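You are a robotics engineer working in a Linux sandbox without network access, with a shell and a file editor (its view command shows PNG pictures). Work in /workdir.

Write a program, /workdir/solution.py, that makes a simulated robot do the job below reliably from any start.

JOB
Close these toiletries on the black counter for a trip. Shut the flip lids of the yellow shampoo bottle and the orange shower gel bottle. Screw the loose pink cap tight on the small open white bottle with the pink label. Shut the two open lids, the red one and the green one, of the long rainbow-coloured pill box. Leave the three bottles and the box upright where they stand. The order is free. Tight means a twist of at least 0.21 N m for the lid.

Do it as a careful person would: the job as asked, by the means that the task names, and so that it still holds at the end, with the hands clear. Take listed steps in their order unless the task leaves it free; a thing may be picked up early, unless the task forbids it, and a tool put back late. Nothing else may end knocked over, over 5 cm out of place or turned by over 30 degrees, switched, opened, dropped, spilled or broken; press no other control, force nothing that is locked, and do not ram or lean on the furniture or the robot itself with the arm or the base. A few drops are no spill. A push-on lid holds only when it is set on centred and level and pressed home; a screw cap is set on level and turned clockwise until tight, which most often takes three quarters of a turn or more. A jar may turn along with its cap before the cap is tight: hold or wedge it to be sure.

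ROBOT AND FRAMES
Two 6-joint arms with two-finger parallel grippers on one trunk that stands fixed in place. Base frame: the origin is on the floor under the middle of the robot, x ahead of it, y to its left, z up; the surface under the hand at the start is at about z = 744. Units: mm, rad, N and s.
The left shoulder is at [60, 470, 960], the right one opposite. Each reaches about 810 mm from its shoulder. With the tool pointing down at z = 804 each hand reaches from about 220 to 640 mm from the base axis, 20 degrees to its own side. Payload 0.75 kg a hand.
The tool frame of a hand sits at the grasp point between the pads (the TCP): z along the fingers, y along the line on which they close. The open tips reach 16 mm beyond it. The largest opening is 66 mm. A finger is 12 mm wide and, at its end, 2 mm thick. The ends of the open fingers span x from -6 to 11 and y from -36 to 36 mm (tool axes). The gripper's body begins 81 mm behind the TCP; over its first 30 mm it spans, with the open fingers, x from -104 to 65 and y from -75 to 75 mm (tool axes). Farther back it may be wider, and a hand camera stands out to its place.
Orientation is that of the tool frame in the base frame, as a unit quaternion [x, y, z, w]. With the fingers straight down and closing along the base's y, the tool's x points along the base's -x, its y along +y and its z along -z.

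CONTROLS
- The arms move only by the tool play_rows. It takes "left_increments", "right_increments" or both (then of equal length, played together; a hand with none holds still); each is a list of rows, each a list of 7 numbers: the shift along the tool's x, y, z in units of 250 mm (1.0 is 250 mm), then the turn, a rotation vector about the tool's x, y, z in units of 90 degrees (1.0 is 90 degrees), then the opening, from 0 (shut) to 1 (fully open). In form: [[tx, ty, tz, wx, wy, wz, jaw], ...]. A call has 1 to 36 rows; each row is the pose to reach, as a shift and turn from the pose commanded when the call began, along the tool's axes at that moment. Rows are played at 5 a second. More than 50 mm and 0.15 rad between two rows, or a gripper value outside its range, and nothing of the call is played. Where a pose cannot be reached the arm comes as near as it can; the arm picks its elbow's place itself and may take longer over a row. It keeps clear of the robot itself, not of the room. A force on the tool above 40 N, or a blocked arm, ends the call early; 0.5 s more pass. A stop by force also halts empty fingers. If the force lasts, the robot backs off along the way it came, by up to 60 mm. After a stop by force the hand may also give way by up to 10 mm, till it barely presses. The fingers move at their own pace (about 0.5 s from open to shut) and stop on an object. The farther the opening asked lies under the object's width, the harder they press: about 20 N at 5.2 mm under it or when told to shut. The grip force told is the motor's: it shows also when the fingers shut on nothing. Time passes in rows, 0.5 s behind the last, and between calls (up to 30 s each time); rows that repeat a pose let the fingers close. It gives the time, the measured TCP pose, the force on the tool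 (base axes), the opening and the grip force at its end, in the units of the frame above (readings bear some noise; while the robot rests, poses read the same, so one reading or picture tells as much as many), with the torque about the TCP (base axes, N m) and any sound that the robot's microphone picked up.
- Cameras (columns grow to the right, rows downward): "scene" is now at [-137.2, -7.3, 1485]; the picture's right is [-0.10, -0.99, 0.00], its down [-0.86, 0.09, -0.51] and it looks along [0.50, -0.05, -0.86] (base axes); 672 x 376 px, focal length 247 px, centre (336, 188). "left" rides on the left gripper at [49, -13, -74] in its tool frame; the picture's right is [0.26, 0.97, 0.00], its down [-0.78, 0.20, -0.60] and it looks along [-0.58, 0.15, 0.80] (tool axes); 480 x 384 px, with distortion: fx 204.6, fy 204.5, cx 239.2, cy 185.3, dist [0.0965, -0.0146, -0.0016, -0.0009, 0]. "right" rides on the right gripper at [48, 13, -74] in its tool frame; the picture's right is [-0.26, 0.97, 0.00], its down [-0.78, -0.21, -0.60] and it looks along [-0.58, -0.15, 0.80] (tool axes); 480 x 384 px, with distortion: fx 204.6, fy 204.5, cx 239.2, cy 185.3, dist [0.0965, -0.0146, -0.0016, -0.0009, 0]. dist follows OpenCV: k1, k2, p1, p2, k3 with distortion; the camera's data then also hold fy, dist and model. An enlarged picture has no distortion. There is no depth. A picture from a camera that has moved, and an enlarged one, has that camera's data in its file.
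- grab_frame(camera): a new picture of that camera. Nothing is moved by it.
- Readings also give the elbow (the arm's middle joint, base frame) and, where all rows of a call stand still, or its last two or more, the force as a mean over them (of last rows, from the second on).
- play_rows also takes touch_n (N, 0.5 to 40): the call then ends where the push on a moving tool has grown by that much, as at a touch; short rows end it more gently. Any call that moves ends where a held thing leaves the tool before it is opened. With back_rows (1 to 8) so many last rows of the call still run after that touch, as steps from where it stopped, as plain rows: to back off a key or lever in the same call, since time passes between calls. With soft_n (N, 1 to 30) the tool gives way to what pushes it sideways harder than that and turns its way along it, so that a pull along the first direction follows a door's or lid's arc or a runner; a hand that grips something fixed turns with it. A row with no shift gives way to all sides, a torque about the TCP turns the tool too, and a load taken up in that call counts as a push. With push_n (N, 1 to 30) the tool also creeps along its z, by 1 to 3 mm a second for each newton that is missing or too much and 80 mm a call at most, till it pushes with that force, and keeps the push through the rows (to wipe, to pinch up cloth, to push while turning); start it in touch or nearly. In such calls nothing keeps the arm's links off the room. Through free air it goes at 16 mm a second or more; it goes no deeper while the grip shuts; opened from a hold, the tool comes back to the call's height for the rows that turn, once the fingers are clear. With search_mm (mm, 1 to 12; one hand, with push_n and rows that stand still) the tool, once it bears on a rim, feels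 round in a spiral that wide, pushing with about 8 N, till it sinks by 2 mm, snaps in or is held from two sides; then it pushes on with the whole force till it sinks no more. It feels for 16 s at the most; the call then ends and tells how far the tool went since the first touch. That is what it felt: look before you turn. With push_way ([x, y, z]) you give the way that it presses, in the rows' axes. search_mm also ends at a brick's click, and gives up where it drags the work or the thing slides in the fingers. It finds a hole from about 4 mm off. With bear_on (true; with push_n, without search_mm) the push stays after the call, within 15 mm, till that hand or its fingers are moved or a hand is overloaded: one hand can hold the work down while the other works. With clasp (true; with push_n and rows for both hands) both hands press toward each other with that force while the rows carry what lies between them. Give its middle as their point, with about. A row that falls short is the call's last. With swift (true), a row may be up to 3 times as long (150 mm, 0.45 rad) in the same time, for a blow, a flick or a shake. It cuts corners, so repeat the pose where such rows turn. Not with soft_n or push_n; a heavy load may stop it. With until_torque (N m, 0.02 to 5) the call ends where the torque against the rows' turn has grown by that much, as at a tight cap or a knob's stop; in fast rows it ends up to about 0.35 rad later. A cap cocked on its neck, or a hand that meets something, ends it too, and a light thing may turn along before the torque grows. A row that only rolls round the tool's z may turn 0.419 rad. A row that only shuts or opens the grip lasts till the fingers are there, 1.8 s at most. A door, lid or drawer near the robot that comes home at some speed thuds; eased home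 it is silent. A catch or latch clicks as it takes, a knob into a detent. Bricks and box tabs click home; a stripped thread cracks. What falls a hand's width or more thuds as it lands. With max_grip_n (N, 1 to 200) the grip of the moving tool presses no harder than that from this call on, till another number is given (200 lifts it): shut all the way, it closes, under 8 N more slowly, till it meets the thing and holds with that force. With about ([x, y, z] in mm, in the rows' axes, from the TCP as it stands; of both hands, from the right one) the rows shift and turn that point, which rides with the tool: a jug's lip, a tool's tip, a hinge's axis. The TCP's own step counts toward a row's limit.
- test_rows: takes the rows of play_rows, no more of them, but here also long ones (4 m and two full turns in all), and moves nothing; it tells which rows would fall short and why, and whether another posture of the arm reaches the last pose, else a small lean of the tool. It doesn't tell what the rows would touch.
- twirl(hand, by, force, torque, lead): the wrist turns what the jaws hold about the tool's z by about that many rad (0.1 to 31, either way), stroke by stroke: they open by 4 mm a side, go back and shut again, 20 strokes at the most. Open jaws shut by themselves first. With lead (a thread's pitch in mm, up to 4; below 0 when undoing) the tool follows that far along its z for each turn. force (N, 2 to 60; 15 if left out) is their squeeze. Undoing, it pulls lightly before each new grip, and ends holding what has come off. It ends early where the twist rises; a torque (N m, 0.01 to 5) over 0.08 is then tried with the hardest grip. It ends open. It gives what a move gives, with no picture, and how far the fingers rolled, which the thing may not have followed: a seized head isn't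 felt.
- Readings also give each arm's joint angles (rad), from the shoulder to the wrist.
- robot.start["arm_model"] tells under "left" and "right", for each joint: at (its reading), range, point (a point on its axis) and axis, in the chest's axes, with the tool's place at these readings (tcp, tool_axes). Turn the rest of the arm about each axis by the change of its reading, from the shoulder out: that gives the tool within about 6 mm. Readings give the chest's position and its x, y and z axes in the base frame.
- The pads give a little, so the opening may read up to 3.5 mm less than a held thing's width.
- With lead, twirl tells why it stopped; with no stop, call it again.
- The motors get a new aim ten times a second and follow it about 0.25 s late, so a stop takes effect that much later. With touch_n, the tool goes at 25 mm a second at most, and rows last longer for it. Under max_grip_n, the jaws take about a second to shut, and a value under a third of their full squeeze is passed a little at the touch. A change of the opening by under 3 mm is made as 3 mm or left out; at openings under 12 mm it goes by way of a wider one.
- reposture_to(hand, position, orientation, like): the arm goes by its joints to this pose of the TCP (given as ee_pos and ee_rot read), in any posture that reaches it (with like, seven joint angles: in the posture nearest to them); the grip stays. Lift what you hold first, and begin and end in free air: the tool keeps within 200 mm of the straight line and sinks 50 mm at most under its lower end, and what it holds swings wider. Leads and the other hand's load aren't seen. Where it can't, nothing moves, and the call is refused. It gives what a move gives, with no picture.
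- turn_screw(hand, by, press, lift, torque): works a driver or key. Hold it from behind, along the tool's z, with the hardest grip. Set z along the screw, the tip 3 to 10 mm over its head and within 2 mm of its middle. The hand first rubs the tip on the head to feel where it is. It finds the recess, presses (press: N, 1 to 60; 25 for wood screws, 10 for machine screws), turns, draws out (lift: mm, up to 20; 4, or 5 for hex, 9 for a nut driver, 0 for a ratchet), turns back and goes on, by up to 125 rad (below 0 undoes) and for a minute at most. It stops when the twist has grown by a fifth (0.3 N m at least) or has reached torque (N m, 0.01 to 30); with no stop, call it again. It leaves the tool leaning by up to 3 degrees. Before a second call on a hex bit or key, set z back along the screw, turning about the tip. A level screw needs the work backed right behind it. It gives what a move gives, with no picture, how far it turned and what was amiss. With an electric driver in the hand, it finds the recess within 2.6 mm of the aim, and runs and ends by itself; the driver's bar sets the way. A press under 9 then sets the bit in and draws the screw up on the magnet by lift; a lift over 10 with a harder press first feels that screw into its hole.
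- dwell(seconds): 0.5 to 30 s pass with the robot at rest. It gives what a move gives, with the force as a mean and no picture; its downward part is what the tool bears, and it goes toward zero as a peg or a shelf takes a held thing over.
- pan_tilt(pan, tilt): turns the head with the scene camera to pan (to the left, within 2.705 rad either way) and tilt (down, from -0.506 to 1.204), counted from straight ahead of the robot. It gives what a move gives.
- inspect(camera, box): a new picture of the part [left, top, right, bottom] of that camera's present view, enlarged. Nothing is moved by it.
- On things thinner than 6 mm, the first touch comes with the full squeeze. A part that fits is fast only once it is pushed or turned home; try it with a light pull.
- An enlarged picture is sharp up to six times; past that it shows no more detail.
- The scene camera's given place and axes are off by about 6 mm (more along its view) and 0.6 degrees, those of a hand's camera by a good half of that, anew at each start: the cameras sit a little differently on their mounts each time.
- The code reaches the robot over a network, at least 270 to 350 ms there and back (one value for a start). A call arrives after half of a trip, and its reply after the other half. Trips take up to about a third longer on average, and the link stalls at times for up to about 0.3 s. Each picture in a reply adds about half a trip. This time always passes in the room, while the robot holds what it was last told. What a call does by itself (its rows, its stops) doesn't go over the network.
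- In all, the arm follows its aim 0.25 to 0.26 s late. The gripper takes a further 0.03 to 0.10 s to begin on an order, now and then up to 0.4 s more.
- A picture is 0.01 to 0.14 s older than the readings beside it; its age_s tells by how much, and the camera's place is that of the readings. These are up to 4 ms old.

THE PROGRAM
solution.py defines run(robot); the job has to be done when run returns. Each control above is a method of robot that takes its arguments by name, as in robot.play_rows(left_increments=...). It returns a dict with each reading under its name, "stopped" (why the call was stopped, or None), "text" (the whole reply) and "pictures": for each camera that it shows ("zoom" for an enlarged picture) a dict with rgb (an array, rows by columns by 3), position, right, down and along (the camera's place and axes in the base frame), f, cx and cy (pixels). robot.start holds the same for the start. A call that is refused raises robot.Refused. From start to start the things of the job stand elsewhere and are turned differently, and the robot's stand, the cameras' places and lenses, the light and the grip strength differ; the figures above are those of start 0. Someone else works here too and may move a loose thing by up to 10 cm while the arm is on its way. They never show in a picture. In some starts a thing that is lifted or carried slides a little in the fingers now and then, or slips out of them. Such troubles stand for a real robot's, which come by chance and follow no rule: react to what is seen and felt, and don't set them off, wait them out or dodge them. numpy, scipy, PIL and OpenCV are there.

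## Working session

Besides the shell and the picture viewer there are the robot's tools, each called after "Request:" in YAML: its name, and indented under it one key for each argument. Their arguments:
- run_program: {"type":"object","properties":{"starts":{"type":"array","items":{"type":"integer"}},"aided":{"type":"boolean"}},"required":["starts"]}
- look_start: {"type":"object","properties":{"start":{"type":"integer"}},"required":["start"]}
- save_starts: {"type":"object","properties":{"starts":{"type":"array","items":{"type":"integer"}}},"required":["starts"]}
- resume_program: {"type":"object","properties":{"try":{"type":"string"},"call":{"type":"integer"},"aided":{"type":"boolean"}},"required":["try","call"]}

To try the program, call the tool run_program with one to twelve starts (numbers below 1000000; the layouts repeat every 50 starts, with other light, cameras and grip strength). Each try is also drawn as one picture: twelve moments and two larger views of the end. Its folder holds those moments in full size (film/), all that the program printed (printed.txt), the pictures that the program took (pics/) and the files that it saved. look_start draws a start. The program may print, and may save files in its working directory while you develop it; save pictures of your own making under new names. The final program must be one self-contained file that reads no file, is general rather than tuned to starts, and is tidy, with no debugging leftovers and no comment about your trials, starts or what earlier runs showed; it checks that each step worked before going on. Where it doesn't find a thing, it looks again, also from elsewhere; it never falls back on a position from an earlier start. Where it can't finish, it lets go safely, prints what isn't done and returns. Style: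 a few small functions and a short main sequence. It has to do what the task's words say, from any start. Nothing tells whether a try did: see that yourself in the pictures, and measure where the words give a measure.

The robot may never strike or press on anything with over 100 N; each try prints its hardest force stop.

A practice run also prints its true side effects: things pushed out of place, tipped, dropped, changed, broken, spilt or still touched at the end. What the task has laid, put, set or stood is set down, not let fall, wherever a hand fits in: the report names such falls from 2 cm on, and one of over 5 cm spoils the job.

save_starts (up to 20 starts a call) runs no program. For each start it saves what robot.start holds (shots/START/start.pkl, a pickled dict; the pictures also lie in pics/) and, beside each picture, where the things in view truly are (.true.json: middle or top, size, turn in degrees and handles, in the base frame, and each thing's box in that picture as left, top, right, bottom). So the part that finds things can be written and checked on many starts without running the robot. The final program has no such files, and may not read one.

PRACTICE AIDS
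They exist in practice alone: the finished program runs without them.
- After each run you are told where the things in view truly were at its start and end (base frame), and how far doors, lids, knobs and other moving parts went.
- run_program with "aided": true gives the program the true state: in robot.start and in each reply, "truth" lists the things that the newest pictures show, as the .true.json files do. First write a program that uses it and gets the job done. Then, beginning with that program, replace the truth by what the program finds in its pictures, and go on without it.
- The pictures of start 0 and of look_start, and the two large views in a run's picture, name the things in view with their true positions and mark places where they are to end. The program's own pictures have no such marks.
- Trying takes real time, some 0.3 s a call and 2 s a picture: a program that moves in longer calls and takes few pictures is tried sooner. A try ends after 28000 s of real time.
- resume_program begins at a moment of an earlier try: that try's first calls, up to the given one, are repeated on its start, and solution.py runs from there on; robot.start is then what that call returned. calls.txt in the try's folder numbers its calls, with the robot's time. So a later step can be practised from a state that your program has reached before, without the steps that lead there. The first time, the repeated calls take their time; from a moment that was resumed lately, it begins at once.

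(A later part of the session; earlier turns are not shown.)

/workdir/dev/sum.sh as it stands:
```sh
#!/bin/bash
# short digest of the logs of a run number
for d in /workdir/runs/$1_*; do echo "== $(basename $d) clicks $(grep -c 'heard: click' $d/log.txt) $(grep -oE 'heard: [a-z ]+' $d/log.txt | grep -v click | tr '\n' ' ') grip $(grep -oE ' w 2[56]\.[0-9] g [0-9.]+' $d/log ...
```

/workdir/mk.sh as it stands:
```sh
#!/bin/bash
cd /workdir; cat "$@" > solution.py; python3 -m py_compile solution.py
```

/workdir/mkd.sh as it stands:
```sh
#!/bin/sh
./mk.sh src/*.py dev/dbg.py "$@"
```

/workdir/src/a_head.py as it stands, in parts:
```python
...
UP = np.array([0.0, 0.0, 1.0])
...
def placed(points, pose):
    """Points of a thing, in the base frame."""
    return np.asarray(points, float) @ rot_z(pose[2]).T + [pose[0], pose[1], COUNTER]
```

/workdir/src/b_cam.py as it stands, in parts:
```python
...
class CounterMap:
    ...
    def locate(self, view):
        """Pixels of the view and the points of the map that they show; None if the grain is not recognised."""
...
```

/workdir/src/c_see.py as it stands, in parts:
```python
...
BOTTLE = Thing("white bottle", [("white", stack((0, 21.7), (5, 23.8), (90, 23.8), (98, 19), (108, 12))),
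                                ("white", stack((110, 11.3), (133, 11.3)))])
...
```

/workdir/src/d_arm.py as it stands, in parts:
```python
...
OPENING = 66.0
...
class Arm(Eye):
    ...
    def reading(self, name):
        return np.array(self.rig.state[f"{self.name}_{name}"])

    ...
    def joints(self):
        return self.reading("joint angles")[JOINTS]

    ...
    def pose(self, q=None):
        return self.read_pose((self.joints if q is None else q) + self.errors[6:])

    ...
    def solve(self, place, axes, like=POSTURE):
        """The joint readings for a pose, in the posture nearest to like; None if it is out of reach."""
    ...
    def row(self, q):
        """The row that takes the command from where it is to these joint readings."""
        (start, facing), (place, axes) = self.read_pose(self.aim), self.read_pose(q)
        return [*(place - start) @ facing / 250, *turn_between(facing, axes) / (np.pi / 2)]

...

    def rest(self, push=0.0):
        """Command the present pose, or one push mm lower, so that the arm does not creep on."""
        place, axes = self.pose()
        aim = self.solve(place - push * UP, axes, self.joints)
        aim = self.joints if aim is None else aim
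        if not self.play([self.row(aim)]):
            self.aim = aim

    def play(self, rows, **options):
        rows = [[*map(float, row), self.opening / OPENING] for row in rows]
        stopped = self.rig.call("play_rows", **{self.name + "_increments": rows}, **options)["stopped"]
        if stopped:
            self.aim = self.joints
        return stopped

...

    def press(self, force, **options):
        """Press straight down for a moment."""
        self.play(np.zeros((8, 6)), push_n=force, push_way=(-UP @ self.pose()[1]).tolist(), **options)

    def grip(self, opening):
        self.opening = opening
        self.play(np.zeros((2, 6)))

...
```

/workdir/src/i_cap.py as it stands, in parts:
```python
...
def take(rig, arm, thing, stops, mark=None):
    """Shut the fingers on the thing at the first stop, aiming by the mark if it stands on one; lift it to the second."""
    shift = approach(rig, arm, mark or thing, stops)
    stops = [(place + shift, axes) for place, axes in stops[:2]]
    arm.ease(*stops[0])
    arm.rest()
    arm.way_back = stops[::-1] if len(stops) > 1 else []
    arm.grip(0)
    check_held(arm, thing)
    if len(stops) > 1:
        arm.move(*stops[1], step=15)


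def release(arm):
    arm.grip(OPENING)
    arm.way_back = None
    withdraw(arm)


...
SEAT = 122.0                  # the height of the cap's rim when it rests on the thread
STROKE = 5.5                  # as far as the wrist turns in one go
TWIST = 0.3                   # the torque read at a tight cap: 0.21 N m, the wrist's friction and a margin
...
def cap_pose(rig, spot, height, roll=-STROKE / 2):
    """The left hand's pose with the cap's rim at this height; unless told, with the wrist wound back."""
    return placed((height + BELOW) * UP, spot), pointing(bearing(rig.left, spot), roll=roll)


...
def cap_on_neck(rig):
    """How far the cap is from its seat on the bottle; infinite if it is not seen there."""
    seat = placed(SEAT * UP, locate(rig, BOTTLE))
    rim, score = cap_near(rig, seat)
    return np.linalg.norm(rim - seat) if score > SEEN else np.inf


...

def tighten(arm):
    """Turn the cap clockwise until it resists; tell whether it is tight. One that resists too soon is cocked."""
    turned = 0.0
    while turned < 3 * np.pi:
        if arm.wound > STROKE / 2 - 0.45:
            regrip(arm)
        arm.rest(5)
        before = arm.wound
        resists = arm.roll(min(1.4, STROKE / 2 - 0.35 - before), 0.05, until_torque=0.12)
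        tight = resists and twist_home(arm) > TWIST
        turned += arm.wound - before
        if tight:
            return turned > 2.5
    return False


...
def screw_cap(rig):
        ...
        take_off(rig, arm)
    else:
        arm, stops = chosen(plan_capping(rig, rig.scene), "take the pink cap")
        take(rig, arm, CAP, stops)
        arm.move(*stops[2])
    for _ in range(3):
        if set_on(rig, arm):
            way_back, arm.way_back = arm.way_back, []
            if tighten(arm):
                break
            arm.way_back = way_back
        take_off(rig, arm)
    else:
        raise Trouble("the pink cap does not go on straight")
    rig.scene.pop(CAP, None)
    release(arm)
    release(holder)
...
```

```bash
cd /workdir; python3 - <<'E'
import re
p='src/d_arm.py'; s=open(p).read()
old=s[s.index("    def rest(self"):s.index("    def play(self")]
new='''    def command(self, q):
        if not self.play([self.row(q)]):
            self.aim = q

    def rest(self, push=0.0):
        """Command the present pose, or one push mm lower, so that the arm does not creep on."""
        place, axes = self.pose()
        aim = self.solve(place - push * UP, axes, self.joints)
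        self.command(self.joints if aim is None else aim)

'''
s=s.replace(old,new)
old=s[s.index("    def press(self"):s.index("    def grip(self")]
new='''    def press(self, force, **options):
        """Press straight down for a moment. End with a touch, which brings the command back to the hand."""
        down = -UP @ self.pose()[1]
        if not self.play(np.zeros((8, 6)), push_n=force, push_way=down.tolist(), **options):
            self.play(np.outer(np.arange(1, 9) / 250, [*down, 0, 0, 0]), touch_n=0.5)

'''
s=s.replace(old,new)
open(p,'w').write(s)

p='src/i_cap.py'; s=open(p).read()
s=s.replace('''    """Shut the fingers on the thing at the first stop, aiming by the mark if it stands on one; lift it to the second."""''',
'''    """Grip the thing at the first stop, aiming by the mark that it sits on if any, and lift it to the second."""''')
s=s.replace('''def release(arm):
    arm.grip(OPENING)
''','''def release(arm):
    """Open the fingers by and by, so that what they hold settles without rocking, and leave."""
    for opening in np.append(arm.reading("width") + [3.5, 7], OPENING):
        arm.grip(min(opening, OPENING))
''')
s=s.replace('''def tighten(arm):
    """Turn the cap clockwise until it resists; tell whether it is tight. One that resists too soon is cocked."""
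    turned = 0.0
''','''def tighten(rig, arm):
    """Turn the cap clockwise until it resists; tell whether it is tight. One that resists too soon is cocked."""
    turned, down = 0.0, arm.solve(*cap_pose(rig, rig.scene[BOTTLE], HOME - 3), arm.joints)
''')
s=s.replace("        arm.rest(5)\n        before","        arm.command(np.append(down[:5], arm.joints[5]))\n        before")
s=s.replace("if tighten(arm):","if tighten(rig, arm):")
s=s.replace('''STROKE = 5.5 ''','''HOME = 118.0                  # and when it is screwed down
STROKE = 5.5 ''')
s=s.replace('''    seat = placed(SEAT * UP, locate(rig, BOTTLE))''','''    seat = placed(HOME * UP, locate(rig, BOTTLE))''')
open(p,'w').write(s)
E
./mkd.sh; grep -n "HOME" src/*.py
```

```text
src/i_cap.py:84:HOME = 118.0                  # and when it is screwed down
src/i_cap.py:155:    seat = placed(HOME * UP, locate(rig, BOTTLE))
src/i_cap.py:210:    turned, down = 0.0, arm.solve(*cap_pose(rig, rig.scene[BOTTLE], HOME - 3), arm.joints)
```

Request:
run_program:
  starts: [59,62,63,64,65,66,67,68,69]

```text
start 59: the program ran to its end; ended at 641 s after 402 calls; force stops 0; side effects: none; picture: runs/024_start59/film.png
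truly, at the start (base frame, mm): junior shampoo bottle flip lid middle [460.0, 290.0, 958.0], turned to 50.0 degrees (shut 0.0, open 150.0); shower gel bottle flip lid middle [440.0, -170.0, 938.0], turned to 50.0 degrees (shut 0.0, open 150.0); polish remover bottle middle [496.0, 69.0, 810.0], turned -105.0 degrees; flip middle [323.0, -216.0, 789.0], turned to 80.0 degrees (shut 0.0, open 125.0); flip middle [334.0, -138.0, 789.0], turned to 80.0 degrees (shut 0.0, open 125.0); shower gel bottle middle [430.0, -170.0, 832.0], turned -90.0 degrees; flip middle [357.0, -115.0, 768.0], turned to -0.0 degrees (shut 0.0, open 125.0); flip middle [360.0, -90.0, 768.0], turned to -0.0 degrees (shut 0.0, open 125.0); flip middle [349.0, -167.0, 768.0], turned to -0.0 degrees (shut 0.0, open 125.0); lid middle [340.0, 90.0, 753.0], turned -90.0 degrees; flip middle [364.0, -64.0, 768.0], turned to -0.0 degrees (shut 0.0, open 125.0); flip middle [345.0, -193.0, 768.0], turned to -0.0 degrees (shut 0.0, open 125.0); pill box middle [352.0, -141.0, 755.0], turned 82.0 degrees; junior shampoo bottle middle [450.0, 290.0, 841.0], turned -90.0 degrees; tumbler middle [590.0, 60.0, 790.0], turned -90.0 degrees
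truly, at the end (base frame, mm): junior shampoo bottle flip lid middle [450.0, 290.0, 944.0], turned to -0.0 degrees (shut 0.0, open 150.0); shower gel bottle flip lid middle [430.0, -170.0, 924.0], turned to -0.0 degrees (shut 0.0, open 150.0); polish remover bottle middle [496.0, 69.0, 810.0], turned -106.0 degrees; flip middle [349.0, -213.0, 768.0], turned to -0.0 degrees (shut 0.0, open 125.0); flip middle [360.0, -136.0, 768.0], turned to -0.0 degrees (shut 0.0, open 125.0); junior shampoo bottle middle [450.0, 290.0, 841.0], turned -90.0 degrees; shower gel bottle middle [430.0, -170.0, 832.0], turned -90.0 degrees; flip middle [353.0, -187.0, 768.0], turned to -0.0 degrees (shut 0.0, open 125.0); spare pump head middle [572.0, 449.0, 895.0], slid to -0.0 (shut 0.0, open 11.0); flip middle [356.0, -162.0, 768.0], turned to -0.0 degrees (shut 0.0, open 125.0); spare pump middle [580.0, 450.0, 813.0], turned -82.0 degrees; pill box middle [359.0, -136.0, 755.0], turned 82.0 degrees; flip middle [364.0, -110.0, 768.0], turned to -0.0 degrees (shut 0.0, open 125.0); flip middle [367.0, -84.0, 768.0], turned to -0.0 degrees (shut 0.0, open 125.0); lid middle [496.0, 69.0, 872.0], turned 151.0 degrees
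truly, parts that move: junior shampoo bottle flip lid turns from 0 (shut) to 150 (open) degrees: 50 at the start, -0 to 50 on the way, -0 at the end; shower gel bottle flip lid turns from 0 (shut) to 150 (open) degrees: 50 at the start, -0 to 50 on the way, -0 at the end; flip turns from 0 (shut) to 125 (open) degrees: 80 at the start, -0 to 80 on the way, -0 at the end; flip turns from 0 (shut) to 125 (open) degrees: 80 at the start, 80 to 80 on the way, 80 at the end; flip turns from 0 (shut) to 125 (open) degrees: -0 at the start, -0 to -0 on the way, -0 at the end; flip turns from 0 (shut) to 125 (open) degrees: -0 at the start, -0 to -0 on the way, -0 at the end; flip turns from 0 (shut) to 125 (open) degrees: -0 at the start, -0 to -0 on the way, -0 at the end; flip turns from 0 (shut) to 125 (open) degrees: -0 at the start, -0 to -0 on the way, -0 at the end
Everything is shut.

start 62: the program ran to its end; ended at 634 s after 400 calls; force stops 0; side effects: none; picture: runs/024_start62/film.png
truly, at the start (base frame, mm): junior shampoo bottle flip lid middle [460.0, 290.0, 958.0], turned to 50.0 degrees (shut 0.0, open 150.0); shower gel bottle flip lid middle [440.0, -170.0, 938.0], turned to 50.0 degrees (shut 0.0, open 150.0); polish remover bottle middle [475.0, -17.0, 810.0], turned -137.0 degrees; flip middle [352.0, -11.0, 789.0], turned to 80.0 degrees (shut 0.0, open 125.0); flip middle [346.0, -88.0, 789.0], turned to 80.0 degrees (shut 0.0, open 125.0); shower gel bottle middle [430.0, -170.0, 832.0], turned -90.0 degrees; flip middle [325.0, -113.0, 768.0], turned to -0.0 degrees (shut 0.0, open 125.0); flip middle [329.0, -61.0, 768.0], turned to -0.0 degrees (shut 0.0, open 125.0); flip middle [323.0, -139.0, 768.0],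 turned to -0.0 degrees (shut 0.0, open 125.0); flip middle [331.0, -35.0, 768.0], turned to -0.0 degrees (shut 0.0, open 125.0); flip middle [321.0, -165.0, 768.0], turned to -0.0 degrees (shut 0.0, open 125.0); pill box middle [328.0, -87.0, 755.0], turned -94.0 degrees; lid middle [340.0, 90.0, 753.0], turned -90.0 degrees; junior shampoo bottle middle [450.0, 290.0, 841.0], turned -90.0 degrees; sponge middle [580.0, -140.0, 760.0]
truly, at the end (base frame, mm): junior shampoo bottle flip lid middle [450.0, 290.0, 944.0], turned to -0.0 degrees (shut 0.0, open 150.0); shower gel bottle flip lid middle [430.0, -170.0, 924.0], turned to -0.0 degrees (shut 0.0, open 150.0); polish remover bottle middle [476.0, -18.0, 810.0], turned -142.0 degrees; flip middle [334.0, -7.0, 768.0], turned to -0.0 degrees (shut 0.0, open 125.0); flip middle [328.0, -85.0, 768.0], turned to -0.0 degrees (shut 0.0, open 125.0); junior shampoo bottle middle [450.0, 290.0, 841.0], turned -90.0 degrees; shower gel bottle middle [430.0, -170.0, 832.0], turned -90.0 degrees; flip middle [322.0, -163.0, 768.0], turned to -0.0 degrees (shut 0.0, open 125.0); spare pump head middle [572.0, 449.0, 895.0], slid to -0.0 (shut 0.0, open 11.0); flip middle [324.0, -137.0, 768.0], turned to -0.0 degrees (shut 0.0, open 125.0); flip middle [326.0, -111.0, 768.0], turned to -0.0 degrees (shut 0.0, open 125.0); spare pump middle [580.0, 450.0, 813.0], turned -82.0 degrees
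truly, parts that move: junior shampoo bottle flip lid turns from 0 (shut) to 150 (open) degrees: 50 at the start, -0 to 50 on the way, -0 at the end; shower gel bottle flip lid turns from 0 (shut) to 150 (open) degrees: 50 at the start, -0 to 50 on the way, -0 at the end; flip turns from 0 (shut) to 125 (open) degrees: 80 at the start, -0 to 80 on the way, -0 at the end; flip turns from 0 (shut) to 125 (open) degrees: 80 at the start, 80 to 80 on the way, 80 at the end; flip turns from 0 (shut) to 125 (open) degrees: -0 at the start, -0 to -0 on the way, -0 at the end; flip turns from 0 (shut) to 125 (open) degrees: -0 at the start, -0 to -0 on the way, -0 at the end; flip turns from 0 (shut) to 125 (open) degrees: -0 at the start, -0 to -0 on the way, -0 at the end; flip turns from 0 (shut) to 125 (open) degrees: -0 at the start, -0 to -0 on the way, -0 at the end
Everything is shut.

start 63: the program ran to its end; ended at 620 s after 400 calls; force stops 0; side effects: none; picture: runs/024_start63/film.png
truly, at the start (base frame, mm): junior shampoo bottle flip lid middle [460.0, 290.0, 958.0], turned to 50.0 degrees (shut 0.0, open 150.0); shower gel bottle flip lid middle [440.0, -170.0, 938.0], turned to 50.0 degrees (shut 0.0, open 150.0); polish remover bottle middle [446.0, -43.0, 810.0], turned -10.0 degrees; flip middle [372.0, -36.0, 789.0], turned to 80.0 degrees (shut 0.0, open 125.0); flip middle [334.0, -104.0, 789.0], turned to 80.0 degrees (shut 0.0, open 125.0); lid middle [340.0, 90.0, 753.0], turned -90.0 degrees; shower gel bottle middle [430.0, -170.0, 832.0], turned -90.0 degrees; flip middle [304.0, -117.0, 768.0], turned to -0.0 degrees (shut 0.0, open 125.0); flip middle [343.0, -49.0, 768.0], turned to -0.0 degrees (shut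 0.0, open 125.0); flip middle [291.0, -140.0, 768.0], turned to -0.0 degrees (shut 0.0, open 125.0); flip middle [330.0, -72.0, 768.0], turned to -0.0 degrees (shut 0.0, open 125.0); flip middle [278.0, -162.0, 768.0], turned to -0.0 degrees (shut 0.0, open 125.0); pill box middle [318.0, -95.0, 755.0], turned -120.0 degrees; junior shampoo bottle middle [450.0, 290.0, 841.0], turned -90.0 degrees; tumbler middle [590.0, 60.0, 790.0], turned -90.0 degrees
truly, at the end (base frame, mm): junior shampoo bottle flip lid middle [450.0, 290.0, 944.0], turned to -0.0 degrees (shut 0.0, open 150.0); shower gel bottle flip lid middle [430.0, -170.0, 924.0], turned to -0.0 degrees (shut 0.0, open 150.0); polish remover bottle middle [446.0, -43.0, 810.0], turned -20.0 degrees; flip middle [358.0, -24.0, 768.0], turned to -0.0 degrees (shut 0.0, open 125.0); flip middle [319.0, -92.0, 768.0], turned to -0.0 degrees (shut 0.0, open 125.0); junior shampoo bottle middle [450.0, 290.0, 841.0], turned -90.0 degrees; shower gel bottle middle [430.0, -170.0, 832.0], turned -90.0 degrees; flip middle [280.0, -159.0, 768.0], turned to -0.0 degrees (shut 0.0, open 125.0); spare pump head middle [572.0, 449.0, 895.0], slid to -0.0 (shut 0.0, open 11.0); flip middle [293.0, -137.0, 768.0], turned to -0.0 degrees (shut 0.0, open 125.0); flip middle [306.0, -114.0, 768.0], turned to -0.0 degrees (shut 0.0, open 125.0); spare pump middle [580.0, 450.0, 813.0], turned -82.0 degrees; pill box middle [320.0, -92.0, 755.0], turned -120.0 degrees; lid middle [446.0, -43.0, 872.0], turned 143.0 degrees
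truly, parts that move: junior shampoo bottle flip lid turns from 0 (shut) to 150 (open) degrees: 50 at the start, -0 to 50 on the way, -0 at the end; shower gel bottle flip lid turns from 0 (shut) to 150 (open) degrees: 50 at the start, -0 to 50 on the way, -0 at the end; flip turns from 0 (shut) to 125 (open) degrees: 80 at the start, -0 to 80 on the way, -0 at the end; flip turns from 0 (shut) to 125 (open) degrees: 80 at the start, 80 to 80 on the way, 80 at the end; flip turns from 0 (shut) to 125 (open) degrees: -0 at the start, -0 to -0 on the way, -0 at the end; flip turns from 0 (shut) to 125 (open) degrees: -0 at the start, -0 to -0 on the way, -0 at the end; flip turns from 0 (shut) to 125 (open) degrees: -0 at the start, -0 to -0 on the way, -0 at the end; flip turns from 0 (shut) to 125 (open) degrees: -0 at the start, -0 to -0 on the way, -0 at the end
Everything is shut.

start 64: the program ran to its end; ended at 603 s after 387 calls; force stops 0; side effects: none; picture: runs/024_start64/film.png
truly, at the start (base frame, mm): junior shampoo bottle flip lid middle [460.0, 290.0, 958.0], turned to 50.0 degrees (shut 0.0, open 150.0); shower gel bottle flip lid middle [440.0, -170.0, 938.0], turned to 50.0 degrees (shut 0.0, open 150.0); polish remover bottle middle [406.0, -55.0, 810.0], turned 116.0 degrees; flip middle [253.0, -122.0, 789.0], turned to 80.0 degrees (shut 0.0, open 125.0); flip middle [254.0, -44.0, 789.0], turned to 80.0 degrees (shut 0.0, open 125.0); flip middle [274.0, 34.0, 768.0], turned to -0.0 degrees (shut 0.0, open 125.0); flip middle [274.0, 8.0, 768.0], turned to -0.0 degrees (shut 0.0, open 125.0); flip middle [273.0, -18.0, 768.0], turned to -0.0 degrees (shut 0.0, open 125.0); lid middle [340.0, 90.0, 753.0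], turned -90.0 degrees; shower gel bottle middle [430.0, -170.0, 832.0], turned -90.0 degrees; flip middle [273.0, -70.0, 768.0], turned to -0.0 degrees (shut 0.0, open 125.0); flip middle [272.0, -96.0, 768.0], turned to -0.0 degrees (shut 0.0, open 125.0); pill box middle [272.0, -44.0, 755.0], turned 89.0 degrees; junior shampoo bottle middle [450.0, 290.0, 841.0], turned -90.0 degrees; tumbler middle [590.0, 60.0, 790.0], turned -90.0 degrees
truly, at the end (base frame, mm): junior shampoo bottle flip lid middle [450.0, 290.0, 944.0], turned to -0.0 degrees (shut 0.0, open 150.0); shower gel bottle flip lid middle [430.0, -170.0, 924.0], turned to -0.0 degrees (shut 0.0, open 150.0); polish remover bottle middle [410.0, -57.0, 810.0], turned 116.0 degrees; flip middle [275.0, -117.0, 768.0], turned to -0.0 degrees (shut 0.0, open 125.0); flip middle [276.0, -39.0, 768.0], turned to -0.0 degrees (shut 0.0, open 125.0); junior shampoo bottle middle [450.0, 290.0, 841.0], turned -90.0 degrees; shower gel bottle middle [430.0, -170.0, 832.0], turned -90.0 degrees; spare pump head middle [572.0, 449.0, 895.0], slid to -0.0 (shut 0.0, open 11.0); lid middle [410.0, -57.0, 872.0], turned 128.0 degrees; spare pump middle [580.0, 450.0, 813.0], turned -82.0 degrees; flip middle [276.0, -91.0, 768.0], turned to -0.0 degrees (shut 0.0, open 125.0); flip middle [276.0, -65.0, 768.0], turned to -0.0 degrees (shut 0.0, open 125.0)
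truly, parts that move: junior shampoo bottle flip lid turns from 0 (shut) to 150 (open) degrees: 50 at the start, -0 to 50 on the way, -0 at the end; shower gel bottle flip lid turns from 0 (shut) to 150 (open) degrees: 50 at the start, -0 to 50 on the way, -0 at the end; flip turns from 0 (shut) to 125 (open) degrees: 80 at the start, -0 to 80 on the way, -0 at the end; flip turns from 0 (shut) to 125 (open) degrees: 80 at the start, 80 to 80 on the way, 80 at the end; flip turns from 0 (shut) to 125 (open) degrees: -0 at the start, -0 to -0 on the way, -0 at the end; flip turns from 0 (shut) to 125 (open) degrees: -0 at the start, -0 to -0 on the way, -0 at the end; flip turns from 0 (shut) to 125 (open) degrees: -0 at the start, -0 to -0 on the way, -0 at the end; flip turns from 0 (shut) to 125 (open) degrees: -0 at the start, -0 to -0 on the way, -0 at the end
Everything is shut.

start 65: the program ran to its end; ended at 673 s after 412 calls; force stops 0; side effects: none; picture: runs/024_start65/film.png
truly, at the start (base frame, mm): junior shampoo bottle flip lid middle [410.0, 290.0, 958.0], turned to 50.0 degrees (shut 0.0, open 150.0); shower gel bottle flip lid middle [390.0, -170.0, 938.0], turned to 50.0 degrees (shut 0.0, open 150.0); polish remover bottle middle [448.0, 57.0, 810.0], turned 81.0 degrees; flip middle [268.0, -125.0, 789.0], turned to 80.0 degrees (shut 0.0, open 125.0); flip middle [284.0, -201.0, 789.0], turned to 80.0 degrees (shut 0.0, open 125.0); shower gel bottle middle [380.0, -170.0, 832.0], turned -90.0 degrees; flip middle [261.0, -180.0, 768.0], turned to -0.0 degrees (shut 0.0, open 125.0); flip middle [255.0, -154.0, 768.0], turned to -0.0 degrees (shut 0.0, open 125.0); flip middle [272.0, -231.0, 768.0],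 turned to -0.0 degrees (shut 0.0, open 125.0); lid middle [290.0, 90.0, 753.0], turned -90.0 degrees; junior shampoo bottle middle [400.0, 290.0, 841.0], turned -90.0 degrees; flip middle [277.0, -256.0, 768.0], turned to -0.0 degrees (shut 0.0, open 125.0); pill box middle [267.0, -205.0, 755.0], turned -78.0 degrees; flip middle [283.0, -281.0, 768.0], turned to -0.0 degrees (shut 0.0, open 125.0); sponge middle [530.0, -140.0, 760.0]; scrubbing brush middle [577.0, -250.0, 786.0], turned 5.0 degrees
truly, at the end (base frame, mm): junior shampoo bottle flip lid middle [400.0, 290.0, 944.0], turned to -0.0 degrees (shut 0.0, open 150.0); shower gel bottle flip lid middle [380.0, -170.0, 924.0], turned to -0.0 degrees (shut 0.0, open 150.0); polish remover bottle middle [458.0, 54.0, 810.0], turned 82.0 degrees; flip middle [253.0, -123.0, 768.0], turned to -0.0 degrees (shut 0.0, open 125.0); flip middle [269.0, -200.0, 768.0], turned to -0.0 degrees (shut 0.0, open 125.0); junior shampoo bottle middle [400.0, 290.0, 841.0], turned -90.0 degrees; flip middle [286.0, -276.0, 768.0], turned to -0.0 degrees (shut 0.0, open 125.0); spare pump head middle [522.0, 449.0, 895.0], slid to -0.0 (shut 0.0, open 11.0); flip middle [280.0, -251.0, 768.0], turned to -0.0 degrees (shut 0.0, open 125.0); flip middle [275.0, -225.0, 768.0], turned to -0.0 degrees (shut 0.0, open 125.0); shower gel bottle middle [380.0, -170.0, 832.0], turned -90.0 degrees; flip middle [264.0, -174.0, 768.0], turned to -0.0 degrees (shut 0.0, open 125.0); spare pump middle [530.0, 450.0, 813.0], turned -82.0 degrees; pill box middle [270.0, -200.0, 755.0], turned -78.0 degrees; flip middle [259.0, -149.0, 768.0], turned to -0.0 degrees (shut 0.0, open 125.0); clear spare bottle middle [530.0, 450.0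, 805.0], turned -82.0 degrees
truly, parts that move: junior shampoo bottle flip lid turns from 0 (shut) to 150 (open) degrees: 50 at the start, -0 to 50 on the way, -0 at the end; shower gel bottle flip lid turns from 0 (shut) to 150 (open) degrees: 50 at the start, -0 to 50 on the way, -0 at the end; flip turns from 0 (shut) to 125 (open) degrees: 80 at the start, -0 to 80 on the way, -0 at the end; flip turns from 0 (shut) to 125 (open) degrees: 80 at the start, 80 to 80 on the way, 80 at the end; flip turns from 0 (shut) to 125 (open) degrees: -0 at the start, -0 to -0 on the way, -0 at the end; flip turns from 0 (shut) to 125 (open) degrees: -0 at the start, -0 to -0 on the way, -0 at the end; flip turns from 0 (shut) to 125 (open) degrees: -0 at the start, -0 to -0 on the way, -0 at the end; flip turns from 0 (shut) to 125 (open) degrees: -0 at the start, -0 to -0 on the way, -0 at the end
Everything is shut.

start 66: the program ran to its end; ended at 642 s after 416 calls; force stops 0; side effects: none; picture: runs/024_start66/film.png
truly, at the start (base frame, mm): junior shampoo bottle flip lid middle [410.0, 290.0, 958.0], turned to 50.0 degrees (shut 0.0, open 150.0); shower gel bottle flip lid middle [390.0, -170.0, 938.0], turned to 50.0 degrees (shut 0.0, open 150.0); polish remover bottle middle [381.0, 71.0, 810.0], turned -174.0 degrees; flip middle [240.0, -227.0, 789.0], turned to 80.0 degrees (shut 0.0, open 125.0); flip middle [253.0, -150.0, 789.0], turned to 80.0 degrees (shut 0.0, open 125.0); shower gel bottle middle [380.0, -170.0, 832.0], turned -90.0 degrees; lid middle [290.0, 90.0, 753.0], turned -90.0 degrees; flip middle [263.0, -204.0, 768.0], turned to -0.0 degrees (shut 0.0, open 125.0); flip middle [267.0, -179.0, 768.0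], turned to -0.0 degrees (shut 0.0, open 125.0); flip middle [277.0, -128.0, 768.0], turned to -0.0 degrees (shut 0.0, open 125.0); flip middle [281.0, -102.0, 768.0], turned to -0.0 degrees (shut 0.0, open 125.0); junior shampoo bottle middle [400.0, 290.0, 841.0], turned -90.0 degrees; pill box middle [271.0, -153.0, 755.0], turned 80.0 degrees; flip middle [286.0, -76.0, 768.0], turned to -0.0 degrees (shut 0.0, open 125.0); scrubbing brush middle [577.0, -250.0, 786.0], turned 5.0 degrees; sponge middle [530.0, -140.0, 760.0]
truly, at the end (base frame, mm): junior shampoo bottle flip lid middle [400.0, 290.0, 944.0], turned to -0.0 degrees (shut 0.0, open 150.0); shower gel bottle flip lid middle [380.0, -170.0, 924.0], turned to -0.0 degrees (shut 0.0, open 150.0); polish remover bottle middle [383.0, 69.0, 810.0], turned -176.0 degrees; flip middle [259.0, -229.0, 768.0], turned to -0.0 degrees (shut 0.0, open 125.0); flip middle [273.0, -152.0, 768.0], turned to -0.0 degrees (shut 0.0, open 125.0); junior shampoo bottle middle [400.0, 290.0, 841.0], turned -90.0 degrees; spare pump head middle [522.0, 449.0, 895.0], slid to -0.0 (shut 0.0, open 11.0); shower gel bottle middle [380.0, -170.0, 832.0], turned -90.0 degrees; flip middle [264.0, -203.0, 768.0], turned to -0.0 degrees (shut 0.0, open 125.0); flip middle [268.0, -178.0, 768.0], turned to -0.0 degrees (shut 0.0, open 125.0); spare pump middle [530.0, 450.0, 813.0], turned -82.0 degrees; lid middle [383.0, 69.0, 872.0], turned 149.0 degrees; pill box middle [272.0, -152.0, 755.0], turned 80.0 degrees; flip middle [277.0, -127.0, 768.0], turned to -0.0 degrees (shut 0.0, open 125.0); flip middle [282.0, -101.0, 768.0], turned to -0.0 degrees (shut 0.0, open 125.0); clear spare bottle middle [530.0, 450.0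, 805.0], turned -82.0 degrees
truly, parts that move: junior shampoo bottle flip lid turns from 0 (shut) to 150 (open) degrees: 50 at the start, -0 to 50 on the way, -0 at the end; shower gel bottle flip lid turns from 0 (shut) to 150 (open) degrees: 50 at the start, -0 to 50 on the way, -0 at the end; flip turns from 0 (shut) to 125 (open) degrees: 80 at the start, -0 to 80 on the way, -0 at the end; flip turns from 0 (shut) to 125 (open) degrees: 80 at the start, 80 to 80 on the way, 80 at the end; flip turns from 0 (shut) to 125 (open) degrees: -0 at the start, -0 to -0 on the way, -0 at the end; flip turns from 0 (shut) to 125 (open) degrees: -0 at the start, -0 to -0 on the way, -0 at the end; flip turns from 0 (shut) to 125 (open) degrees: -0 at the start, -0 to -0 on the way, -0 at the end; flip turns from 0 (shut) to 125 (open) degrees: -0 at the start, -0 to -0 on the way, -0 at the end
Everything is shut.

start 67: the program ran to its end; ended at 614 s after 408 calls; force stops 0; side effects: none; picture: runs/024_start67/film.png
truly, at the start (base frame, mm): junior shampoo bottle flip lid middle [460.0, 290.0, 958.0], turned to 50.0 degrees (shut 0.0, open 150.0); shower gel bottle flip lid middle [440.0, -170.0, 938.0], turned to 50.0 degrees (shut 0.0, open 150.0); polish remover bottle middle [450.0, -75.0, 810.0], turned 167.0 degrees; flip middle [243.0, -214.0, 789.0], turned to 80.0 degrees (shut 0.0, open 125.0); flip middle [298.0, -158.0, 789.0], turned to 80.0 degrees (shut 0.0, open 125.0); shower gel bottle middle [430.0, -170.0, 832.0], turned -90.0 degrees; lid middle [340.0, 90.0, 753.0], turned -90.0 degrees; flip middle [293.0, -190.0, 768.0], turned to -0.0 degrees (shut 0.0, open 125.0); flip middle [275.0, -209.0, 768.0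], turned to -0.0 degrees (shut 0.0, open 125.0); flip middle [330.0, -153.0, 768.0], turned to -0.0 degrees (shut 0.0, open 125.0); flip middle [348.0, -135.0, 768.0], turned to -0.0 degrees (shut 0.0, open 125.0); flip middle [367.0, -116.0, 768.0], turned to -0.0 degrees (shut 0.0, open 125.0); pill box middle [311.0, -171.0, 755.0], turned 45.0 degrees; junior shampoo bottle middle [450.0, 290.0, 841.0], turned -90.0 degrees; tumbler middle [590.0, 60.0, 790.0], turned -90.0 degrees
truly, at the end (base frame, mm): junior shampoo bottle flip lid middle [450.0, 290.0, 944.0], turned to -0.0 degrees (shut 0.0, open 150.0); shower gel bottle flip lid middle [430.0, -170.0, 924.0], turned to -0.0 degrees (shut 0.0, open 150.0); polish remover bottle middle [451.0, -77.0, 810.0], turned 168.0 degrees; flip middle [259.0, -225.0, 768.0], turned to -0.0 degrees (shut 0.0, open 125.0); flip middle [314.0, -169.0, 768.0], turned to -0.0 degrees (shut 0.0, open 125.0); junior shampoo bottle middle [450.0, 290.0, 841.0], turned -90.0 degrees; flip middle [277.0, -206.0, 768.0], turned to -0.0 degrees (shut 0.0, open 125.0); flip middle [296.0, -188.0, 768.0], turned to -0.0 degrees (shut 0.0, open 125.0); shower gel bottle middle [430.0, -170.0, 832.0], turned -90.0 degrees; spare pump head middle [572.0, 449.0, 895.0], slid to -0.0 (shut 0.0, open 11.0); flip middle [332.0, -151.0, 768.0], turned to -0.0 degrees (shut 0.0, open 125.0); pill box middle [313.0, -169.0, 755.0], turned 45.0 degrees; flip middle [350.0, -132.0, 768.0], turned to -0.0 degrees (shut 0.0, open 125.0); spare pump middle [580.0, 450.0, 813.0], turned -82.0 degrees; lid middle [451.0, -77.0, 872.0], turned 150.0 degrees; flip middle [369.0, -114.0, 768.0], turned to -0.0 degrees (shut 0.0, open 125.0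)
truly, parts that move: junior shampoo bottle flip lid turns from 0 (shut) to 150 (open) degrees: 50 at the start, -0 to 50 on the way, -0 at the end; shower gel bottle flip lid turns from 0 (shut) to 150 (open) degrees: 50 at the start, -0 to 50 on the way, -0 at the end; flip turns from 0 (shut) to 125 (open) degrees: 80 at the start, -0 to 80 on the way, -0 at the end; flip turns from 0 (shut) to 125 (open) degrees: 80 at the start, -0 to 80 on the way, -0 at the end; flip turns from 0 (shut) to 125 (open) degrees: -0 at the start, -0 to -0 on the way, -0 at the end; flip turns from 0 (shut) to 125 (open) degrees: -0 at the start, -0 to -0 on the way, -0 at the end; flip turns from 0 (shut) to 125 (open) degrees: -0 at the start, -0 to -0 on the way, -0 at the end; flip turns from 0 (shut) to 125 (open) degrees: -0 at the start, -0 to -0 on the way, -0 at the end
Everything is shut.

start 68: the program ran to its end; ended at 592 s after 388 calls; force stops 0; side effects: none; picture: runs/024_start68/film.png
truly, at the start (base frame, mm): junior shampoo bottle flip lid middle [510.0, 240.0, 958.0], turned to 50.0 degrees (shut 0.0, open 150.0); shower gel bottle flip lid middle [490.0, -220.0, 938.0], turned to 50.0 degrees (shut 0.0, open 150.0); polish remover bottle middle [485.0, 96.0, 810.0], turned 79.0 degrees; flip middle [369.0, -111.0, 789.0], turned to 80.0 degrees (shut 0.0, open 125.0); flip middle [355.0, -187.0, 789.0], turned to 80.0 degrees (shut 0.0, open 125.0); shower gel bottle middle [480.0, -220.0, 832.0], turned -90.0 degrees; flip middle [331.0, -209.0, 768.0], turned to -0.0 degrees (shut 0.0, open 125.0); flip middle [327.0, -235.0, 768.0], turned to -0.0 degrees (shut 0.0, open 125.0); flip middle [341.0, -158.0, 768.0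], turned to -0.0 degrees (shut 0.0, open 125.0); flip middle [322.0, -261.0, 768.0], turned to -0.0 degrees (shut 0.0, open 125.0); flip middle [345.0, -133.0, 768.0], turned to -0.0 degrees (shut 0.0, open 125.0); pill box middle [337.0, -184.0, 755.0], turned -100.0 degrees; spare pump head middle [622.0, 399.0, 895.0], slid to -0.0 (shut 0.0, open 11.0); soap pump head middle [604.0, 889.0, 755.0], slid to -0.0 (shut 0.0, open 11.0)
truly, at the end (base frame, mm): junior shampoo bottle flip lid middle [500.0, 240.0, 944.0], turned to -0.0 degrees (shut 0.0, open 150.0); shower gel bottle flip lid middle [480.0, -220.0, 924.0], turned to -0.0 degrees (shut 0.0, open 150.0); polish remover bottle middle [488.0, 94.0, 810.0], turned 78.0 degrees; flip middle [354.0, -101.0, 768.0], turned to -0.0 degrees (shut 0.0, open 125.0); flip middle [340.0, -178.0, 768.0], turned to -0.0 degrees (shut 0.0, open 125.0); flip middle [326.0, -255.0, 768.0], turned to -0.0 degrees (shut 0.0, open 125.0); flip middle [331.0, -229.0, 768.0], turned to -0.0 degrees (shut 0.0, open 125.0); flip middle [335.0, -204.0, 768.0], turned to -0.0 degrees (shut 0.0, open 125.0); shower gel bottle middle [480.0, -220.0, 832.0], turned -90.0 degrees; junior shampoo bottle middle [500.0, 240.0, 841.0], turned -90.0 degrees; pill box middle [341.0, -178.0, 755.0], turned -100.0 degrees; flip middle [345.0, -152.0, 768.0], turned to -0.0 degrees (shut 0.0, open 125.0); flip middle [349.0, -127.0, 768.0], turned to -0.0 degrees (shut 0.0, open 125.0); lid middle [488.0, 94.0, 872.0], turned 148.0 degrees; spare pump head middle [622.0, 399.0, 895.0], slid to -0.0 (shut 0.0, open 11.0)
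truly, parts that move: junior shampoo bottle flip lid turns from 0 (shut) to 150 (open) degrees: 50 at the start, -0 to 50 on the way, -0 at the end; shower gel bottle flip lid turns from 0 (shut) to 150 (open) degrees: 50 at the start, -0 to 50 on the way, -0 at the end; flip turns from 0 (shut) to 125 (open) degrees: 80 at the start, 80 to 80 on the way, 80 at the end; flip turns from 0 (shut) to 125 (open) degrees: 80 at the start, 80 to 80 on the way, 80 at the end; flip turns from 0 (shut) to 125 (open) degrees: -0 at the start, -0 to -0 on the way, -0 at the end; flip turns from 0 (shut) to 125 (open) degrees: -0 at the start, -0 to -0 on the way, -0 at the end; flip turns from 0 (shut) to 125 (open) degrees: -0 at the start, -0 to -0 on the way, -0 at the end; flip turns from 0 (shut) to 125 (open) degrees: -0 at the start, -0 to -0 on the way, -0 at the end
Everything is shut.

start 69: the program ran to its end; ended at 598 s after 384 calls; force stops 0; side effects: none; picture: runs/024_start69/film.png
truly, at the start (base frame, mm): junior shampoo bottle flip lid middle [410.0, 240.0, 958.0], turned to 50.0 degrees (shut 0.0, open 150.0); shower gel bottle flip lid middle [390.0, -220.0, 938.0], turned to 50.0 degrees (shut 0.0, open 150.0); polish remover bottle middle [431.0, 109.0, 810.0], turned -124.0 degrees; flip middle [236.0, -316.0, 789.0], turned to 80.0 degrees (shut 0.0, open 125.0); flip middle [228.0, -239.0, 789.0], turned to 80.0 degrees (shut 0.0, open 125.0); shower gel bottle middle [380.0, -220.0, 832.0], turned -90.0 degrees; lid middle [290.0, 40.0, 753.0], turned -90.0 degrees; flip middle [250.0, -263.0, 768.0], turned to -0.0 degrees (shut 0.0, open 125.0); flip middle [252.0, -289.0, 768.0], turned to -0.0 degrees (shut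 0.0, open 125.0); flip middle [244.0, -211.0, 768.0], turned to -0.0 degrees (shut 0.0, open 125.0); flip middle [242.0, -185.0, 768.0], turned to -0.0 degrees (shut 0.0, open 125.0); junior shampoo bottle middle [400.0, 240.0, 841.0], turned -90.0 degrees; flip middle [239.0, -159.0, 768.0], turned to -0.0 degrees (shut 0.0, open 125.0); pill box middle [246.0, -237.0, 755.0], turned 96.0 degrees; sponge middle [530.0, -190.0, 760.0]; scrubbing brush middle [577.0, -300.0, 786.0], turned 5.0 degrees
truly, at the end (base frame, mm): junior shampoo bottle flip lid middle [400.0, 240.0, 944.0], turned to -0.0 degrees (shut 0.0, open 150.0); shower gel bottle flip lid middle [380.0, -220.0, 924.0], turned to -0.0 degrees (shut 0.0, open 150.0); polish remover bottle middle [431.0, 109.0, 810.0], turned -123.0 degrees; flip middle [256.0, -313.0, 768.0], turned to -0.0 degrees (shut 0.0, open 125.0); flip middle [248.0, -236.0, 768.0], turned to -0.0 degrees (shut 0.0, open 125.0); junior shampoo bottle middle [400.0, 240.0, 841.0], turned -90.0 degrees; flip middle [254.0, -288.0, 768.0], turned to -0.0 degrees (shut 0.0, open 125.0); shower gel bottle middle [380.0, -220.0, 832.0], turned -90.0 degrees; flip middle [251.0, -262.0, 768.0], turned to -0.0 degrees (shut 0.0, open 125.0); spare pump head middle [522.0, 399.0, 895.0], slid to -0.0 (shut 0.0, open 11.0); flip middle [245.0, -210.0, 768.0], turned to -0.0 degrees (shut 0.0, open 125.0); pill box middle [247.0, -236.0, 755.0], turned 96.0 degrees; flip middle [243.0, -184.0, 768.0], turned to -0.0 degrees (shut 0.0, open 125.0); spare pump middle [530.0, 400.0, 813.0], turned -82.0 degrees; flip middle [240.0, -158.0, 768.0], turned to -0.0 degrees (shut 0.0, open 125.0); lid middle [431.0, 109.0, 872.0], turned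 60.0 degrees
truly, parts that move: junior shampoo bottle flip lid turns from 0 (shut) to 150 (open) degrees: 50 at the start, -0 to 50 on the way, -0 at the end; shower gel bottle flip lid turns from 0 (shut) to 150 (open) degrees: 50 at the start, -0 to 50 on the way, -0 at the end; flip turns from 0 (shut) to 125 (open) degrees: 80 at the start, -0 to 80 on the way, -0 at the end; flip turns from 0 (shut) to 125 (open) degrees: 80 at the start, 80 to 80 on the way, 80 at the end; flip turns from 0 (shut) to 125 (open) degrees: -0 at the start, -0 to -0 on the way, -0 at the end; flip turns from 0 (shut) to 125 (open) degrees: -0 at the start, -0 to -0 on the way, -0 at the end; flip turns from 0 (shut) to 125 (open) degrees: -0 at the start, -0 to -0 on the way, -0 at the end; flip turns from 0 (shut) to 125 (open) degrees: -0 at the start, -0 to -0 on the way, -0 at the end
Everything is shut.
```

View /workdir/runs/024_start65/film.png

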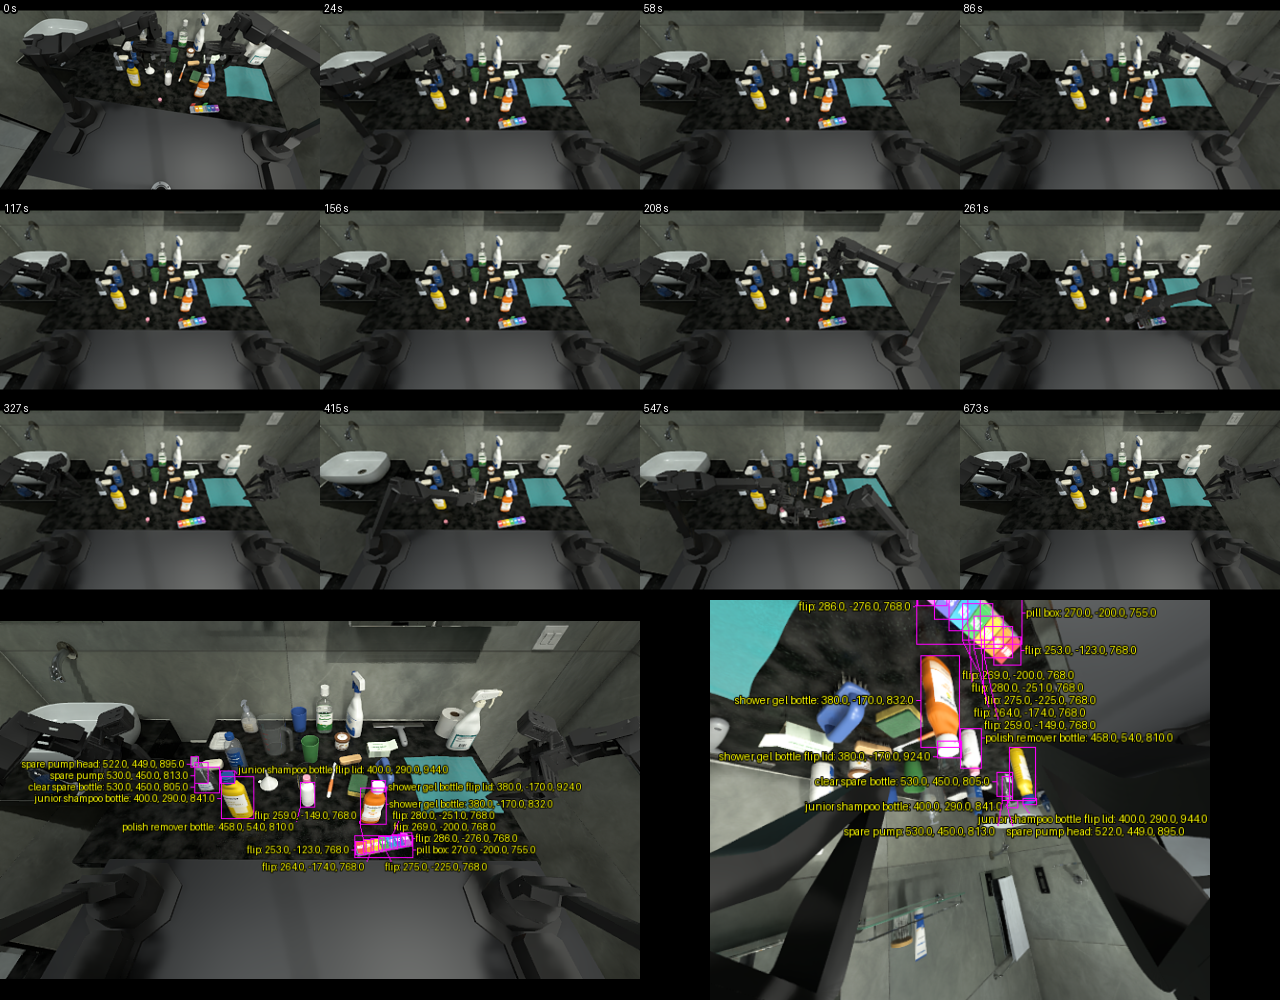

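```bash
cd /workdir; dev/sum.sh 024 400; ls runs/024_start68/film
```

```text
== 024_start59 clicks 2  grip 26.2
 AIM off [ 7.1 -0.9] fit 0.40; off [0.2 0.4] fit 0.53;| SETON True direct rim 121.4| TWIST 0.39 at 1.87|

== 024_start62 clicks 2  grip 32.6
 AIM off [-0.3 1.6] fit 0.50; off [ 0.3 -0. ] fit 0.57;| SETON True searched rim 120.2| TWIST 0.41 at 1.83|

== 024_start63 clicks 2  grip 32.9
 AIM off [0.3 0.2] fit 0.49; off [ 0.7 -1.3] fit 0.54;| SETON True direct rim 121.8| TWIST 0.40 at 1.93|

== 024_start64 clicks 2  grip 32.8
 AIM off [2.1 0.4] fit 0.40; off [ 1.3 -2.7] fit 0.57;| SETON True direct rim 122.0| TWIST 0.38 at 1.95|

== 024_start65 clicks 2  grip 25.4
 AIM off [-1.6 -0.4] fit 0.49; off [-0.3 1. ] fit 0.63;| SETON True searched rim 122.7| TWIST 0.38 at 1.84|

== 024_start66 clicks 2  grip 23.6
 AIM off [-2.5 0.6] fit 0.36; off [ 0.7 -3.8] fit 0.65;| SETON True direct rim 121.6| TWIST 0.39 at 1.91|

== 024_start67 clicks 2  grip 28.8
 AIM off [-3.6 -0.1] fit 0.33; off [-0. 0.1] fit 0.45;| SETON True direct rim 122.3| TWIST 0.36 at 1.80|

== 024_start68 clicks 2  grip 33.0
 AIM off [1.3 2.8] fit 0.44; off [ 1.4 -2.4] fit 0.53;| SETON True direct rim 122.8| TWIST 0.46 at 2.04|

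== 024_start69 clicks 2  grip 33.3
 AIM off [-0.2 1.9] fit 0.50; off [0.1 0.6] fit 0.71;| SETON True searched rim 120.9| TWIST 0.41 at 1.98|

00_0s.png
01_22s.png
02_49s.png
03_84s.png
04_114s.png
05_151s.png
06_191s.png
07_240s.png
08_297s.png
09_400s.png
10_497s.png
11_592s.png
```

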